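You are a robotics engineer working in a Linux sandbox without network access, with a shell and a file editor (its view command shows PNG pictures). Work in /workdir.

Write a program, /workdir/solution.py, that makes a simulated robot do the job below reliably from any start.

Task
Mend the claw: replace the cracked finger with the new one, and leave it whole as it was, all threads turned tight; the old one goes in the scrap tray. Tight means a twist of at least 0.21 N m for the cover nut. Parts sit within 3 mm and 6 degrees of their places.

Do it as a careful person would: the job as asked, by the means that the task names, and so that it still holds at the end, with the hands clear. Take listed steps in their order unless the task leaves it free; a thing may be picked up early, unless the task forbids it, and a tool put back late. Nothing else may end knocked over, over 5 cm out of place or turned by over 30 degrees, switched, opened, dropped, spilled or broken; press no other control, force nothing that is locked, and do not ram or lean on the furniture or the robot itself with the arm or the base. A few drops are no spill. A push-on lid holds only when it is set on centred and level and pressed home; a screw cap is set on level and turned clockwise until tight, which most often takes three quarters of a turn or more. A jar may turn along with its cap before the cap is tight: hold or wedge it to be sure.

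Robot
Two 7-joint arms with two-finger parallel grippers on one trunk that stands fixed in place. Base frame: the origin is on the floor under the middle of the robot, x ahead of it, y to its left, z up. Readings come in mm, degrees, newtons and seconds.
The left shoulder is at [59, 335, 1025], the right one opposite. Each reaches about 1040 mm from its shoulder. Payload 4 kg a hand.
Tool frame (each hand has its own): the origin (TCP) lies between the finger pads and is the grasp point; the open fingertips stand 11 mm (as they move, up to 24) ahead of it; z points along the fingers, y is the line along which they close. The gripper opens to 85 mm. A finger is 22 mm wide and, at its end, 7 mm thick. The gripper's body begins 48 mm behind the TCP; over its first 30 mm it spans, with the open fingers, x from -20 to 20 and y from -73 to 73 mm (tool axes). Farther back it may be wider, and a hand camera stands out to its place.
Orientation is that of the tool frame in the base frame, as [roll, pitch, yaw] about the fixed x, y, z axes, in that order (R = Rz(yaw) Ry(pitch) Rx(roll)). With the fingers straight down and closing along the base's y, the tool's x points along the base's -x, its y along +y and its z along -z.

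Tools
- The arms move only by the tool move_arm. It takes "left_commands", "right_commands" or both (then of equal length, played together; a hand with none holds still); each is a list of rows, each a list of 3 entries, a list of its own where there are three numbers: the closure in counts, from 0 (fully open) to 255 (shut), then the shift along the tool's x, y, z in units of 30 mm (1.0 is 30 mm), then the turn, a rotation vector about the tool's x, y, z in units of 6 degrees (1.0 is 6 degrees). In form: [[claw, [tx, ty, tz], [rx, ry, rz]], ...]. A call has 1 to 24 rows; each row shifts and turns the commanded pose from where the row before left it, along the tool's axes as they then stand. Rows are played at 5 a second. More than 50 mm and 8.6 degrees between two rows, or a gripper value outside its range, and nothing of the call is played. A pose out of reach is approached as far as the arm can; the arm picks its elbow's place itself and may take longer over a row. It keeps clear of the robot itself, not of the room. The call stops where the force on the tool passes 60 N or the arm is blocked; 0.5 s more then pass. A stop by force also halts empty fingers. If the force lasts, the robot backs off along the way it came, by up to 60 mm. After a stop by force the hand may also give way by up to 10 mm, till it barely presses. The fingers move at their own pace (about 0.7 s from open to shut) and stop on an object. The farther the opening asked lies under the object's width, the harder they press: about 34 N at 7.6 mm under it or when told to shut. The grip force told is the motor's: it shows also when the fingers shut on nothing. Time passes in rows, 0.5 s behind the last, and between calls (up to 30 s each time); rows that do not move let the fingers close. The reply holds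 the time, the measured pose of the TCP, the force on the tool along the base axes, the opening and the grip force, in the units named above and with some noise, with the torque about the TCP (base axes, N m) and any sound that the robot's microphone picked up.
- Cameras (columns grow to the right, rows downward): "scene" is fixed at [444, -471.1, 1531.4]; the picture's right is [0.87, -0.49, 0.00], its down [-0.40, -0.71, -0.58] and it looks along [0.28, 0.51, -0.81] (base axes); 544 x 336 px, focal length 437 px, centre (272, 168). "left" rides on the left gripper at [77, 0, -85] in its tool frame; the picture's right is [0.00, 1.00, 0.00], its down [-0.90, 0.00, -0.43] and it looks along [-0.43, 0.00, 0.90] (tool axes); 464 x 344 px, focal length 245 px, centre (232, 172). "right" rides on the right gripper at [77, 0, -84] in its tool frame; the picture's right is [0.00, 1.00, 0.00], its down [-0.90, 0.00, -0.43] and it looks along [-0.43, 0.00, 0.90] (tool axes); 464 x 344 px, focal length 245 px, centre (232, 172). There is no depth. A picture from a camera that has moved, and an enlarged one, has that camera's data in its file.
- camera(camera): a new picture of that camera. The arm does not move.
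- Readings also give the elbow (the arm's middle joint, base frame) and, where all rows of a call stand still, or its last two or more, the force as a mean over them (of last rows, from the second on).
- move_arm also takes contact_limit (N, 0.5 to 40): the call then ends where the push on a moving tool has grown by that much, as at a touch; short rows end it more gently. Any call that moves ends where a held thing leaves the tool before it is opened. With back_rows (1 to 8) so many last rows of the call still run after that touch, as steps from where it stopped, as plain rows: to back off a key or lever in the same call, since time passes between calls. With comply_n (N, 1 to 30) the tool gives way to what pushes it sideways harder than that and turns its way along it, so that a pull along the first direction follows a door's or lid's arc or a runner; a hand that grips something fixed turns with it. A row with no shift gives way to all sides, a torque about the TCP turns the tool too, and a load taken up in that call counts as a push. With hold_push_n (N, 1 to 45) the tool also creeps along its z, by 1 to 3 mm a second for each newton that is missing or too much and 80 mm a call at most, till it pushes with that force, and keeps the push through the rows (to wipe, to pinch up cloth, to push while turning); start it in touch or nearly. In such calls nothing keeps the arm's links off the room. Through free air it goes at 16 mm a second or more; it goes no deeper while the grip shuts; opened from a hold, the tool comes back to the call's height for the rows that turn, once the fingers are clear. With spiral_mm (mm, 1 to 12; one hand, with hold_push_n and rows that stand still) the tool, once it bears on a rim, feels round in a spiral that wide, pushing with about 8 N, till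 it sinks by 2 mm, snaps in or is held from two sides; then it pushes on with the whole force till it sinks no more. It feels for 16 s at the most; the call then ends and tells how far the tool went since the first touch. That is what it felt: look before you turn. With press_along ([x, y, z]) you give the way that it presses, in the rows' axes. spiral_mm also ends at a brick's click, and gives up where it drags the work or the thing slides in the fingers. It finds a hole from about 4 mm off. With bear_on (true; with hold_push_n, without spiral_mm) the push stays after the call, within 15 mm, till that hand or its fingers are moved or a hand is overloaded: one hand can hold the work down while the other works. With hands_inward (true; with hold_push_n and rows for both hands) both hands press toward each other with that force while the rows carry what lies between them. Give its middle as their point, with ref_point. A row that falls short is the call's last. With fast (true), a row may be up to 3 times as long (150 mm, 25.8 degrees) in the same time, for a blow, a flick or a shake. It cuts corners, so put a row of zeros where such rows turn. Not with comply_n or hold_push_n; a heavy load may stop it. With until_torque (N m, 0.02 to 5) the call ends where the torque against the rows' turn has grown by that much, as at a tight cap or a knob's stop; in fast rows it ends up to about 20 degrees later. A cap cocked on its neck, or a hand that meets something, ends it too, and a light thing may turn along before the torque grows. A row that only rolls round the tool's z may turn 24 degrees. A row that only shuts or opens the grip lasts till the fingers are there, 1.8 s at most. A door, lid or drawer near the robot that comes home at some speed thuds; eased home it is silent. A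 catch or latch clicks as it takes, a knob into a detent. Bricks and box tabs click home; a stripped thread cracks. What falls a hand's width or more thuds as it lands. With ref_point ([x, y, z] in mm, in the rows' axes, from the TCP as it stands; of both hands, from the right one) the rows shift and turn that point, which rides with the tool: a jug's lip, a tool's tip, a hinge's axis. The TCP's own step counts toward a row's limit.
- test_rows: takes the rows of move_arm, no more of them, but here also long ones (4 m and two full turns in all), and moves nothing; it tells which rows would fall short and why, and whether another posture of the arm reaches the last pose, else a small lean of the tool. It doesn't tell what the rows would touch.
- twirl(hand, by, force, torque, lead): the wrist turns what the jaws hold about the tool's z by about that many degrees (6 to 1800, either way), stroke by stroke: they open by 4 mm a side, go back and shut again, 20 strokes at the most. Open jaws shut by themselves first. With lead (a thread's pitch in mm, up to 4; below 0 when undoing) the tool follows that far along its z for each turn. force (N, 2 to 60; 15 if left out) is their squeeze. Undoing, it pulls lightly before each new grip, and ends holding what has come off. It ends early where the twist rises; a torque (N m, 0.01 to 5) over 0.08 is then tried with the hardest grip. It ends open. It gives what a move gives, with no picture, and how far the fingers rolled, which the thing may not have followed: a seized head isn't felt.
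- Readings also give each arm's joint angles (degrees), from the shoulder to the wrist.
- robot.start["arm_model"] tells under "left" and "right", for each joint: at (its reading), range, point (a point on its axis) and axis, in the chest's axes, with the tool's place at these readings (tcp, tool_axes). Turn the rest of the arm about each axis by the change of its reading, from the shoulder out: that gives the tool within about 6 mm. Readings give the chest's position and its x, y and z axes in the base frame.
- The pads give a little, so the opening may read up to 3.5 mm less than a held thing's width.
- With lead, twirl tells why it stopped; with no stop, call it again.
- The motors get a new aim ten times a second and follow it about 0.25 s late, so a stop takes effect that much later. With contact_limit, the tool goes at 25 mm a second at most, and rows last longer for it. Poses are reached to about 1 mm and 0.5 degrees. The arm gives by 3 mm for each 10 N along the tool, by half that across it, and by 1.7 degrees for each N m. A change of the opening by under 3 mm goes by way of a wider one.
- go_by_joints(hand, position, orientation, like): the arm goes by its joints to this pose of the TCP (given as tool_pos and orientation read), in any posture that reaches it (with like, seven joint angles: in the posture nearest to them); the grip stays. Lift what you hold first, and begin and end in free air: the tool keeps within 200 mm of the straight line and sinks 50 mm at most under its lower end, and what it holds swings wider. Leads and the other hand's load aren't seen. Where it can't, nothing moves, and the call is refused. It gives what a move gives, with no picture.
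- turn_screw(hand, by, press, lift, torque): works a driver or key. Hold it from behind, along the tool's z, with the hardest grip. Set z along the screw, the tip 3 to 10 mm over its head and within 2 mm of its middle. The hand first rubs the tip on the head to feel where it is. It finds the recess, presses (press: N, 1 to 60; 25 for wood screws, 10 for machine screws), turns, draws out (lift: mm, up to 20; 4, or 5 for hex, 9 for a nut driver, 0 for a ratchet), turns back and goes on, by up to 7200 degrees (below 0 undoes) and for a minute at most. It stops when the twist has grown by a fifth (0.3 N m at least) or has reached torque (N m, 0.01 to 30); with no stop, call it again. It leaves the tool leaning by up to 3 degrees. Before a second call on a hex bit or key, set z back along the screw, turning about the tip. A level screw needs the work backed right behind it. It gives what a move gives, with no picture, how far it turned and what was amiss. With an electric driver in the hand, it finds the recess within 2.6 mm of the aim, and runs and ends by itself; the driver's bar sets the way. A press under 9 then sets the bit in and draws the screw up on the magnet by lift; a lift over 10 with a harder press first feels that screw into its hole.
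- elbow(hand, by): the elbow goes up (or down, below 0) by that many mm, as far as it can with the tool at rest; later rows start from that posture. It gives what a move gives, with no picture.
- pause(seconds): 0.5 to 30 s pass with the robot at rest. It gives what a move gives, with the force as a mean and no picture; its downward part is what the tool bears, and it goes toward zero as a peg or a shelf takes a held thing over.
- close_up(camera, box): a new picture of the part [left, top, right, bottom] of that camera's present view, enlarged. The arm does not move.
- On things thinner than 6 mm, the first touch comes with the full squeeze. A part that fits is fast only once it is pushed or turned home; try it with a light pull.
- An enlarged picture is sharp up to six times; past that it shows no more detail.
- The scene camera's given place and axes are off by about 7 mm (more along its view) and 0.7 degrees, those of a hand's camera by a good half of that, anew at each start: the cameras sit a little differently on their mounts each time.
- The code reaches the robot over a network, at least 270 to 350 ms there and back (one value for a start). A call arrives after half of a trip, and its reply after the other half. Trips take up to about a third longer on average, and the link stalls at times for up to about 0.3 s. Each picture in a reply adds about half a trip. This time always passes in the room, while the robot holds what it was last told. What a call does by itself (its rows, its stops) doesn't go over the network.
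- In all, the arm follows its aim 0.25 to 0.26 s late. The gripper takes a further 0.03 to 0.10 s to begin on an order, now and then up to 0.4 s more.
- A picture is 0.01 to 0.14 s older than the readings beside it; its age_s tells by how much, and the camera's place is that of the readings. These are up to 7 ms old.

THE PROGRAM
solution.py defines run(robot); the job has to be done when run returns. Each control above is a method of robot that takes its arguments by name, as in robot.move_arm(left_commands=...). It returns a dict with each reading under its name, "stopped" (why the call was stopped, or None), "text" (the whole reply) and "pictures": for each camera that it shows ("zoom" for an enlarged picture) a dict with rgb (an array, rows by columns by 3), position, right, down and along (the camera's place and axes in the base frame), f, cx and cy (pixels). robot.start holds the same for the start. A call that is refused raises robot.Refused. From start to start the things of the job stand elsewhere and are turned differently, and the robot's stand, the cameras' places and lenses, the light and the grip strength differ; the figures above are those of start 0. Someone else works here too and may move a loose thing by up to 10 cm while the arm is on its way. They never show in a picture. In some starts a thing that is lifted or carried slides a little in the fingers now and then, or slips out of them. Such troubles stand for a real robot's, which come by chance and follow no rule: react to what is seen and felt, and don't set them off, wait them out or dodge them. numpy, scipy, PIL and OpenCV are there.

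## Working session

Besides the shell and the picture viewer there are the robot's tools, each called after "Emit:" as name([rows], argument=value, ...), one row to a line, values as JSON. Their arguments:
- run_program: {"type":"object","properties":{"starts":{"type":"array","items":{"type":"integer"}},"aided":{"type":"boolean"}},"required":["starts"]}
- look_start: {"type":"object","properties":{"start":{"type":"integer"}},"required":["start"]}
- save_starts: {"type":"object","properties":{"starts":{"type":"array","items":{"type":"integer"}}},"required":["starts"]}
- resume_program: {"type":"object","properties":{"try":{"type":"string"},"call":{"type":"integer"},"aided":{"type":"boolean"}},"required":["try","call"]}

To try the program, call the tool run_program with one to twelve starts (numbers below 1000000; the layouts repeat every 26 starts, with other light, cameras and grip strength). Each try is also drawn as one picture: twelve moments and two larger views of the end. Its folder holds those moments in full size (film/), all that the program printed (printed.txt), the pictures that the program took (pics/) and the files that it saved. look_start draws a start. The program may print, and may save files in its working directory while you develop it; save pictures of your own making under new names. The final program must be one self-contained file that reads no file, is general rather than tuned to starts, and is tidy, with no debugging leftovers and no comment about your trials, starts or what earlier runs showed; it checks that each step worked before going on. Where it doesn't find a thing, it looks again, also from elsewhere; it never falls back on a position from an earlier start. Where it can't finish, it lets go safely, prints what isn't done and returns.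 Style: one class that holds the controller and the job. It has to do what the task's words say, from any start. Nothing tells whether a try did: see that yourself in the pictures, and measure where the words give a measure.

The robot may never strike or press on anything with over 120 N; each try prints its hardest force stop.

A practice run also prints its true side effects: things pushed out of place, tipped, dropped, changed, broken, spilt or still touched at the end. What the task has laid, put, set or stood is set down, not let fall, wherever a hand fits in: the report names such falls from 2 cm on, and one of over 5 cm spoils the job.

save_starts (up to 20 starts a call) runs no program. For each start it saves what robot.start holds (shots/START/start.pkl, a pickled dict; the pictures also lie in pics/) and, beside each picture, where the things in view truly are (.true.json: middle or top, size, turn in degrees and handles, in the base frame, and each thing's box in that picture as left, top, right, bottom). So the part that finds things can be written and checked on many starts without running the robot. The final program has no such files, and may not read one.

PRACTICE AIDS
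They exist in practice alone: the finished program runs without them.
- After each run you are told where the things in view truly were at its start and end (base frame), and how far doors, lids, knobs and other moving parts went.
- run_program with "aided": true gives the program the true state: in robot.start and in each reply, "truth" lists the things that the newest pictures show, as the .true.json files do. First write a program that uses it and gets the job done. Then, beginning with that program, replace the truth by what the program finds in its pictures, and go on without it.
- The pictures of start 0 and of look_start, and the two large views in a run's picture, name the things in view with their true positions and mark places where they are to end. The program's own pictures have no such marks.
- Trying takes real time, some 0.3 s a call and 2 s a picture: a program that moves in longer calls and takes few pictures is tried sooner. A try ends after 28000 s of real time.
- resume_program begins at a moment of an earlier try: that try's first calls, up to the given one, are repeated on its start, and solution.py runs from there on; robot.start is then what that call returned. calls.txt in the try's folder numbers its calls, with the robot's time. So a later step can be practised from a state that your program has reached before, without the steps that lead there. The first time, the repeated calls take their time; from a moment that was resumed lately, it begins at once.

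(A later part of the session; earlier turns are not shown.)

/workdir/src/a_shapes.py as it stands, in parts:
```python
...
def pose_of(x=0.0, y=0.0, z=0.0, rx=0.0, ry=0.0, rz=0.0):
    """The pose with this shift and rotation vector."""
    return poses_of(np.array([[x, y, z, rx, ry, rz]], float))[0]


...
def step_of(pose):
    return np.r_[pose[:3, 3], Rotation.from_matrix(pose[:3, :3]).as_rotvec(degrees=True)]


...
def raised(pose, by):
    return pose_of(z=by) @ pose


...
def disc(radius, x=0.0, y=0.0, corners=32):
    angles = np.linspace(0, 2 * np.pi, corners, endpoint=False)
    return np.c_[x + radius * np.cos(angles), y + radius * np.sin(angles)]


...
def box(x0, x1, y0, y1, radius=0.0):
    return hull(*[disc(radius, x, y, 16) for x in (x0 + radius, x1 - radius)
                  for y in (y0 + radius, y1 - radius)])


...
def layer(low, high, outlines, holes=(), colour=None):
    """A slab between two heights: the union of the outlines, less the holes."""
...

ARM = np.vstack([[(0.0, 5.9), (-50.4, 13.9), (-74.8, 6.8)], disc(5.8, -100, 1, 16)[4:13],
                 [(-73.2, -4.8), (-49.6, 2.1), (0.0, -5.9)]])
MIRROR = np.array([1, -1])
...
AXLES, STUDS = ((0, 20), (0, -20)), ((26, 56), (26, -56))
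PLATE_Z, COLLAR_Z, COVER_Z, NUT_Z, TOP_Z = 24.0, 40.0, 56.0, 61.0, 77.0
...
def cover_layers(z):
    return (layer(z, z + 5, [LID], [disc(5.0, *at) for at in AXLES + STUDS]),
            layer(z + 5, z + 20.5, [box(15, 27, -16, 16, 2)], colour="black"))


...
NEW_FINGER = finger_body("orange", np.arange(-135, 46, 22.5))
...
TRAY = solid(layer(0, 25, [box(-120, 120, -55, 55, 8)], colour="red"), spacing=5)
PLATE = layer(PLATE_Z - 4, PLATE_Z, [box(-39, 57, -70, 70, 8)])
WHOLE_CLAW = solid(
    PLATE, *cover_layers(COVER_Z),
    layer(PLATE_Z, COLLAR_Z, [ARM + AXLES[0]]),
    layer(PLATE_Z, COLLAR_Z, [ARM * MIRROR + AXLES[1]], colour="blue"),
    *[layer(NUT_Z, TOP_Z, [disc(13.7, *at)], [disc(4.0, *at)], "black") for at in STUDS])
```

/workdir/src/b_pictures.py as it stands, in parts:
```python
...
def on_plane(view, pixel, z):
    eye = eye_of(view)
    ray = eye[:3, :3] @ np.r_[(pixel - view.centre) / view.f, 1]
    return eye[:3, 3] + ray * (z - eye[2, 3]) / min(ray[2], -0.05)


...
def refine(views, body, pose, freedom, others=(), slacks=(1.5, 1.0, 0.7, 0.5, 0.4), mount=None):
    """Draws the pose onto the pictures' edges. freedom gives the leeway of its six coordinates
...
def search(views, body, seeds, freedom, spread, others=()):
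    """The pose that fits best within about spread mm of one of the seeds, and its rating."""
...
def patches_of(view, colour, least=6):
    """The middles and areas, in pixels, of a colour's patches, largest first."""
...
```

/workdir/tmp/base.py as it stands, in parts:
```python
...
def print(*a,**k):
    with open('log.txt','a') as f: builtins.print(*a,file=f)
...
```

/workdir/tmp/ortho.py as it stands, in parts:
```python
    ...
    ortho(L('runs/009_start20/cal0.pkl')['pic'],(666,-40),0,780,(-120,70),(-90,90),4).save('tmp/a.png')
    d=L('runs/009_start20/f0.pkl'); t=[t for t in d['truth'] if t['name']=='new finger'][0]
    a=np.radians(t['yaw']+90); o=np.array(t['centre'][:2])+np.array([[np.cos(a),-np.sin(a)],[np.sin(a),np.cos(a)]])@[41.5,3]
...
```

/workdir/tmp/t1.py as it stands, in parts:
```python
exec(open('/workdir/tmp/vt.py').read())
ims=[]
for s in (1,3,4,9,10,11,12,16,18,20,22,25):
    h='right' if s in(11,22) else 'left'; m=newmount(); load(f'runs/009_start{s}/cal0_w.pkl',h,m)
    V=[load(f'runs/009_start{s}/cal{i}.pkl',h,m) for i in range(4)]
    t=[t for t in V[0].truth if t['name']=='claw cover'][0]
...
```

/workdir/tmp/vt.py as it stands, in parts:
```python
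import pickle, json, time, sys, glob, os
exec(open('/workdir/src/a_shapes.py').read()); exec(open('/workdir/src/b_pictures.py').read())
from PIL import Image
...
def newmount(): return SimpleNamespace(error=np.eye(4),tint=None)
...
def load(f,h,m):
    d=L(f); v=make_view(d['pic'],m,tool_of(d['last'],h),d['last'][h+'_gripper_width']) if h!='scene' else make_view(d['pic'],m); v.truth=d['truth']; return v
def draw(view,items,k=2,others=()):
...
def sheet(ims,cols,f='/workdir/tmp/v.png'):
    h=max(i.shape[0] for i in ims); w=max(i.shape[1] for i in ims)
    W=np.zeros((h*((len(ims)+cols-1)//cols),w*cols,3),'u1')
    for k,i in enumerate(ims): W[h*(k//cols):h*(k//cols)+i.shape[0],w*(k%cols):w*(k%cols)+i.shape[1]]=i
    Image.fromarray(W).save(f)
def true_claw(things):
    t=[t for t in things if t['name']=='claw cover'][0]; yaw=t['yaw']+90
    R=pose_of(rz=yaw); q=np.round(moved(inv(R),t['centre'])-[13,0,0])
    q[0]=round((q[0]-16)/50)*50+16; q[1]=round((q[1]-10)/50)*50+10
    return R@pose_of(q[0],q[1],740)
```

```bash
cd /workdir
python3 - <<'E'
s=open('src/a_shapes.py').read()
s=s.replace("[(0.0, 5.9), (-50.4, 13.9), (-74.8, 6.8)], disc(5.8, -100, 1, 16)[4:13],","[(0.0, 5.9), (-50.6, 14.0), (-75.8, 6.85)], disc(5.85, -100, 1, 16)[4:13],")
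s=s.replace("[(-73.2, -4.8), (-49.6, 2.1), (0.0, -5.9)]","[(-74.2, -4.85), (-49.8, 2.0), (0.0, -5.9)]")
s=s.replace("layer(z + 5, z + 20.5, [box(15, 27, -16, 16, 2)]","layer(z + 5, z + 19.8, [box(16.2, 27.8, -15.5, 15.5, 2)]").replace("disc(5.0, *at) for at in AXLES","disc(4.8, *at) for at in AXLES")
s=s.replace("layer(PLATE_Z - 4, PLATE_Z, [box(-39, 57, -70, 70, 8)])","layer(PLATE_Z - 5, PLATE_Z, [box(-43, 57, -69, 69, 9.5)])")
s=s.replace('layer(NUT_Z, TOP_Z, [disc(13.7, *at)], [disc(4.0, *at)], "black")','layer(NUT_Z + 2.5, TOP_Z - 0.8, [disc(13.7, *at)], colour="black")')
open('src/a_shapes.py','w').write(s)
E
cat > tmp/t3.py <<'E'
exec(open('/workdir/tmp/vt.py').read())
ims=[]
for s in (1,3,4,9,10,11,12,16,18,20,22,25):
    h='right' if s in(11,22) else 'left'; m=newmount(); load(f'runs/009_start{s}/cal0_w.pkl',h,m)
    V=[load(f'runs/009_start{s}/cal{i}.pkl',h,m) for i in range(4)]
    C=true_claw(V[0].truth)
    refine(V,WHOLE_CLAW,C,(5,5,0,0,0,0),slacks=(5,4,3,2,1.5,1,.7,.5,.4),mount=m)
    w=load(f'runs/009_start{s}/f0_w.pkl',h,m); v=load(f'runs/009_start{s}/f0.pkl',h,m)
    t=[t for t in v.truth if t['name']=='new finger'][0]; F=pose_of(*t['centre'][:2],740,rz=t['yaw']+90)@pose_of(41.7,3)
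    t0=time.time()
    seeds=[pose_of(*on_plane(w,p,752)[:2],740,rz=a)@pose_of(30,-2) for p,_ in patches_of(w,'orange')[:3] for a in range(0,360,15)]
    P,sc=search([w],NEW_FINGER,seeds,(20,20,0,0,0,20),6); t1=time.time()-t0
    P2,sc2=search([v],NEW_FINGER,[P],(20,20,10,10,10,20),2)
    print(s,step_of(inv(F)@P),round(sc,2),step_of(inv(P)@P2),round(sc2,2),round(t1,1),m.tint)
    if s in(3,20): ims+=[draw(v,[(NEW_FINGER,P2)],1.6)]
    if s in(3,20):
        v=load(f'runs/009_start{s}/held0.pkl',h,m); P3,sc=search([v],NEW_FINGER,[raised(P,33)],(5,5,5,5,5,5),4); print(sc,step_of(inv(P)@P3)); ims+=[draw(v,[(NEW_FINGER,P3)],1.6)]
sheet(ims,2)
E
python3 tmp/t3.py
```

```text
1 [-0.17  0.28  0.    0.    0.   -0.52] 0.56 [ 0.58  0.07  2.28  0.12 -0.98  0.09] 0.63 0.5 [1.   0.93 0.85]
3 [-0.4  -0.97  0.    0.    0.   -0.3 ] 0.49 [ 0.5   0.15  1.75 -0.08 -1.14  0.18] 0.61 0.3 [1.   0.88 0.74]
0.37104884248196457 [-2.06  2.75 31.79  5.88 -0.98 -0.82]
4 [-0.24 -1.62  0.    0.    0.   -0.28] 0.51 [-1.72 -0.35  3.25 -1.86  1.58 -0.16] 0.62 0.5 [1.   0.98 0.84]
9 [-0.34 -0.1   0.    0.    0.    0.29] 0.48 [ 0.52  0.24  2.33  0.23 -1.43  0.1 ] 0.63 0.4 [1.   0.96 0.85]
10 [ 0.13 -0.51  0.    0.    0.    0.21] 0.51 [ 0.08  0.03 -0.03 -0.74  0.32  0.08] 0.62 0.4 [1.   0.88 0.75]
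11 [-1.13 -0.83  0.    0.    0.   -0.41] 0.5 [-0.15 -0.04  0.24 -0.07  0.92  0.15] 0.59 0.5 [1.   0.92 0.8 ]
12 [ 0.52 -0.08  0.    0.    0.    0.1 ] 0.48 [-0.07  0.04  0.43 -0.43 -0.04  0.14] 0.62 0.4 [1.   0.94 0.86]
16 [-0.32  0.41  0.    0.    0.   -0.51] 0.47 [ 0.77 -0.06  3.39  0.14 -1.23  0.26] 0.54 0.4 [1.   0.87 0.74]
18 [-0.28 -0.59  0.    0.    0.    0.02] 0.56 [ 0.46 -0.05  1.41  0.22 -0.94  0.07] 0.63 0.4 [1.   0.89 0.75]
20 [ 0.55  0.37  0.    0.    0.   -0.51] 0.46 [ 0.58 -0.26  2.73 -0.16 -1.13  0.17] 0.57 0.4 [1.   0.92 0.79]
0.4820933085355961 [-2.48  2.02 33.82  2.01  1.09  0.13]
22 [ 1.73 -0.44  0.    0.    0.   -0.31] 0.44 [-2.24  1.94 -2.77  5.15  3.48  0.31] 0.52 0.5 [1.   0.88 0.71]
25 [-0.54 -1.09  0.    0.    0.   -0.41] 0.54 [ 0.58  0.1   2.76 -0.22 -1.34  0.09] 0.64 0.4 [1.   0.9  0.78]
```

View /workdir/tmp/v.png

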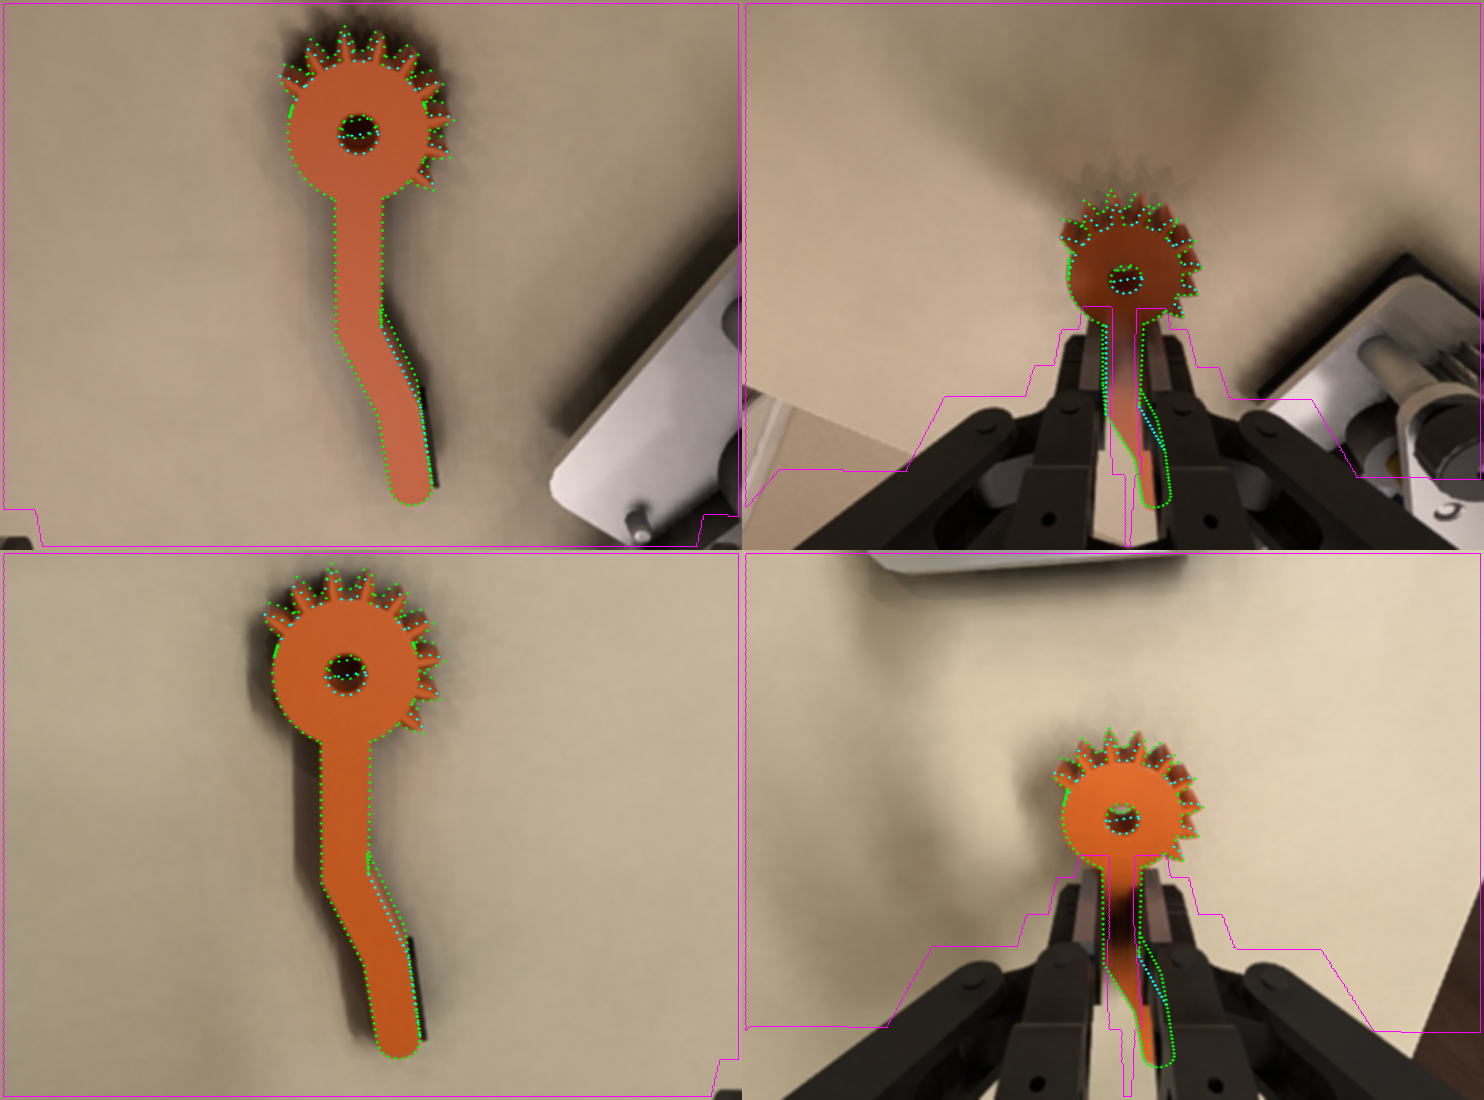

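```bash
cd /workdir && ls . src tmp runs && cat src/a_shapes.py
```

```text
.:
pics
runs
shots
solution.py
src
start0
tmp

runs:
003_start0
004_start0
005_start0
005_start13
005_start15
005_start3
005_start6
005_start7
006_start13
006_start15
006_start6
006_start7
007_start7
008_start7
009_start1
009_start10
009_start11
009_start12
009_start16
009_start18
009_start20
009_start22
009_start25
009_start3
009_start4
009_start9

src:
a_shapes.py
b_pictures.py

tmp:
a.png
b.png
base.py
c.png
d.png
m0.png
m1.png
mon.py
mont.py
ortho.py
t1.py
t2.py
t3.py
v.png
vt.py
"""Mends the robot claw: swaps its cracked finger for the new one.

Lengths are in mm, angles in degrees, poses are 4 x 4 matrices. The claw's frame has its origin
on the table under the middle of the two finger axles; x points away from the fingertips and
the cracked finger is on the +y side. A part's own frame has its origin at its underside.
"""
from types import SimpleNamespace

import cv2
import numpy as np
from numpy.linalg import inv, norm
from scipy import ndimage
from scipy.spatial.transform import Rotation


# ---------------------------------------------------------------- poses

def pose_of(x=0.0, y=0.0, z=0.0, rx=0.0, ry=0.0, rz=0.0):
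    """The pose with this shift and rotation vector."""
    return poses_of(np.array([[x, y, z, rx, ry, rz]], float))[0]


def poses_of(steps):
    poses = np.tile(np.eye(4), (len(steps), 1, 1))
    poses[:, :3, :3] = Rotation.from_rotvec(steps[:, 3:], degrees=True).as_matrix()
    poses[:, :3, 3] = steps[:, :3]
    return poses


def step_of(pose):
    return np.r_[pose[:3, 3], Rotation.from_matrix(pose[:3, :3]).as_rotvec(degrees=True)]


def moved(pose, points):
    return np.asarray(points, float) @ pose[:3, :3].T + pose[:3, 3]


def raised(pose, by):
    return pose_of(z=by) @ pose


def at_height(pose, z):
    return raised(pose, z - pose[2, 3])


def turned(pose, rx=0.0, ry=0.0, rz=0.0, about=None):
    """The pose turned about the base axes through a point, by default its own origin."""
    pivot = pose_of(*(pose[:3, 3] if about is None else about))
    return pivot @ pose_of(rx=rx, ry=ry, rz=rz) @ inv(pivot) @ pose


def downward(x, y, z, yaw=0.0):
    """A tool pose with the fingers straight down and the camera on the side given by yaw."""
    return pose_of(x, y, z, rz=yaw) @ np.diag([1.0, -1.0, -1.0, 1.0])


def wrap(angle, period=360.0):
    return (angle + period / 2) % period - period / 2


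def bearing(vector):
    return float(np.degrees(np.arctan2(vector[1], vector[0])))


def heading(angle):
    return np.array([np.cos(np.radians(angle)), np.sin(np.radians(angle)), 0.0])


def yaw_of(tool):
    return bearing((tool[0, 0] - tool[1, 1], tool[1, 0] + tool[0, 1]))


def tilt_of(pose):
    """The angle between a pose's z and the vertical, whichever way up it is."""
    return float(np.degrees(np.arccos(min(1.0, abs(pose[2, 2])))))


def unit(vectors):
    return vectors / np.maximum(norm(vectors, axis=-1, keepdims=True), 1e-9)


# ---------------------------------------------------------------- shapes

CELL = 0.25


def disc(radius, x=0.0, y=0.0, corners=32):
    angles = np.linspace(0, 2 * np.pi, corners, endpoint=False)
    return np.c_[x + radius * np.cos(angles), y + radius * np.sin(angles)]


def hull(*outlines):
    return cv2.convexHull(np.vstack(outlines).astype(np.float32))[:, 0].astype(float)


def box(x0, x1, y0, y1, radius=0.0):
    return hull(*[disc(radius, x, y, 16) for x in (x0 + radius, x1 - radius)
                  for y in (y0 + radius, y1 - radius)])


def teeth(root, tip, angles):
    flank = [(root - 1, 1.7), (tip - 3.2, 1.55), (tip, 0.35)]
    tooth = [(x, -y, 0) for x, y in flank] + [(x, y, 0) for x, y in flank[::-1]]
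    return [moved(pose_of(rz=angle), tooth)[:, :2] for angle in angles]


def layer(low, high, outlines, holes=(), colour=None):
    """A slab between two heights: the union of the outlines, less the holes."""
    corner = np.vstack(outlines).min(0) - 1
    size = np.vstack(outlines).max(0) + 1 - corner
    filled = np.zeros(np.ceil(size[::-1] / CELL).astype(int) + 1, np.uint8)
    for loops, value in ((outlines, 1), (holes, 0)):
        for loop in loops:
            cv2.fillPoly(filled, [np.round((loop - corner) / CELL).astype(np.int32)], value)
    return SimpleNamespace(low=np.r_[corner, low], high=np.r_[corner + size, high],
                           filled=filled, outlines=outlines, holes=holes, colour=colour)


def inside(slab, points):
    cells = np.round((points[..., :2] - slab.low[:2]) / CELL).astype(int)
    cells = np.clip(cells, 0, np.array(slab.filled.shape[::-1]) - 1)
    return slab.filled[cells[..., 1], cells[..., 0]] > 0


def loop_edges(slab, loop, is_hole, spacing):
    """Samples on a loop's rims and upright edges: point, direction, the two faces' normals."""
    if (cv2.contourArea(loop.astype(np.float32), True) < 0) != is_hole:
        loop = loop[::-1]
    loop = np.c_[loop, np.zeros(len(loop))]
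    sides = np.roll(loop, -1, 0) - loop
    ends = np.r_[0, np.cumsum(norm(sides, axis=1))]
    up, ways = np.array([0.0, 0.0, 1.0]), unit(sides)
    normals = np.cross(ways, up)
    for along in np.arange(spacing / 2, ends[-1], spacing):
        i = np.searchsorted(ends, along) - 1
        point = loop[i] + ways[i] * (along - ends[i])
        if not inside(slab, point + 0.6 * normals[i]):
            yield point + up * slab.high[2], ways[i], normals[i], up
            yield point + up * slab.low[2], ways[i], normals[i], -up
    for i, point in enumerate(loop):
        if not is_hole and len(loop) > 8 and not inside(slab, point + 0.6 * normals[i]):
            for z in np.arange(slab.low[2] + spacing / 2, slab.high[2], spacing):
                yield point + up * z, up, normals[i], normals[i - 1]


def solid(*layers, spacing=2.0):
    """A body made of layers, with samples along all its edges."""
    edges = [(slab.colour or "", edge) for slab in layers
             for loops, is_hole in ((slab.outlines, False), (slab.holes, True))
             for loop in loops for edge in loop_edges(slab, loop, is_hole, spacing)]
    points, ways, first, second = np.array([edge for _, edge in edges]).transpose(1, 0, 2)
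    middle = points.mean(0)
    return SimpleNamespace(layers=layers, points=points, ways=ways, first=first, second=second,
                           sharp=(first * second).sum(1) < 0.5, middle=middle,
                           colours=np.array([colour for colour, _ in edges]),
                           radius=norm(points - middle, axis=1).max())


def hidden(body, points, eye):
    """Which of the points the body hides from the eye, all in the body's frame."""
    rays = unit(eye - points)
    rays[np.abs(rays) < 1e-6] = 1e-6
    blocked = np.zeros(len(points), bool)
    for slab in body.layers:
        a, b = (slab.low - points) / rays, (slab.high - points) / rays
        enter, leave = np.maximum(np.minimum(a, b).max(1), 2.5), np.maximum(a, b).min(1)
        crossing = np.flatnonzero(enter < leave)
        depths = np.linspace(enter[crossing], leave[crossing], 12)[..., None]
        blocked[crossing] |= inside(slab, points[crossing] + depths * rays[crossing]).sum(0) > 1
    return blocked


ARM = np.vstack([[(0.0, 5.9), (-50.6, 14.0), (-75.8, 6.85)], disc(5.85, -100, 1, 16)[4:13],
                 [(-74.2, -4.85), (-49.8, 2.0), (0.0, -5.9)]])
MIRROR = np.array([1, -1])
LID = hull(disc(12, 26, 56), disc(12, 26, -56), disc(12, 0, 20), disc(12, 0, -20))
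AXLES, STUDS = ((0, 20), (0, -20)), ((26, 56), (26, -56))
PLATE_Z, COLLAR_Z, COVER_Z, NUT_Z, TOP_Z = 24.0, 40.0, 56.0, 61.0, 77.0


def finger_body(colour, tooth_angles, side=1):
    flip = np.array([1, side])
    outlines = [disc(16.7), ARM * flip, *teeth(16.7, 22.5, tooth_angles)]
    return solid(layer(0, 16, outlines, [disc(4.6)], colour))


def cover_layers(z):
    return (layer(z, z + 5, [LID], [disc(4.8, *at) for at in AXLES + STUDS]),
            layer(z + 5, z + 19.8, [box(16.2, 27.8, -15.5, 15.5, 2)], colour="black"))


NUT = solid(layer(0, 16, [disc(13.7)], [disc(4.0)], "black"), spacing=1.5)
COLLAR = solid(layer(0, 16, [disc(9)], [disc(5.0)], "brass"), spacing=1.2)
COVER = solid(*cover_layers(0))
NEW_FINGER = finger_body("orange", np.arange(-135, 46, 22.5))
OLD_FINGER = finger_body(None, np.arange(-135, 46, 22.5))
BLUE_FINGER = finger_body("blue", np.arange(33.75, 147, 22.5), -1)
PINION = solid(layer(0, 16, [disc(11.7), *teeth(11.7, 17.5, np.arange(0, 360, 30))]))
TRAY = solid(layer(0, 25, [box(-120, 120, -55, 55, 8)], colour="red"), spacing=5)
PLATE = layer(PLATE_Z - 5, PLATE_Z, [box(-43, 57, -69, 69, 9.5)])
WHOLE_CLAW = solid(
    PLATE, *cover_layers(COVER_Z),
    layer(PLATE_Z, COLLAR_Z, [ARM + AXLES[0]]),
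    layer(PLATE_Z, COLLAR_Z, [ARM * MIRROR + AXLES[1]], colour="blue"),
    *[layer(NUT_Z + 2.5, TOP_Z - 0.8, [disc(13.7, *at)], colour="black") for at in STUDS])
```

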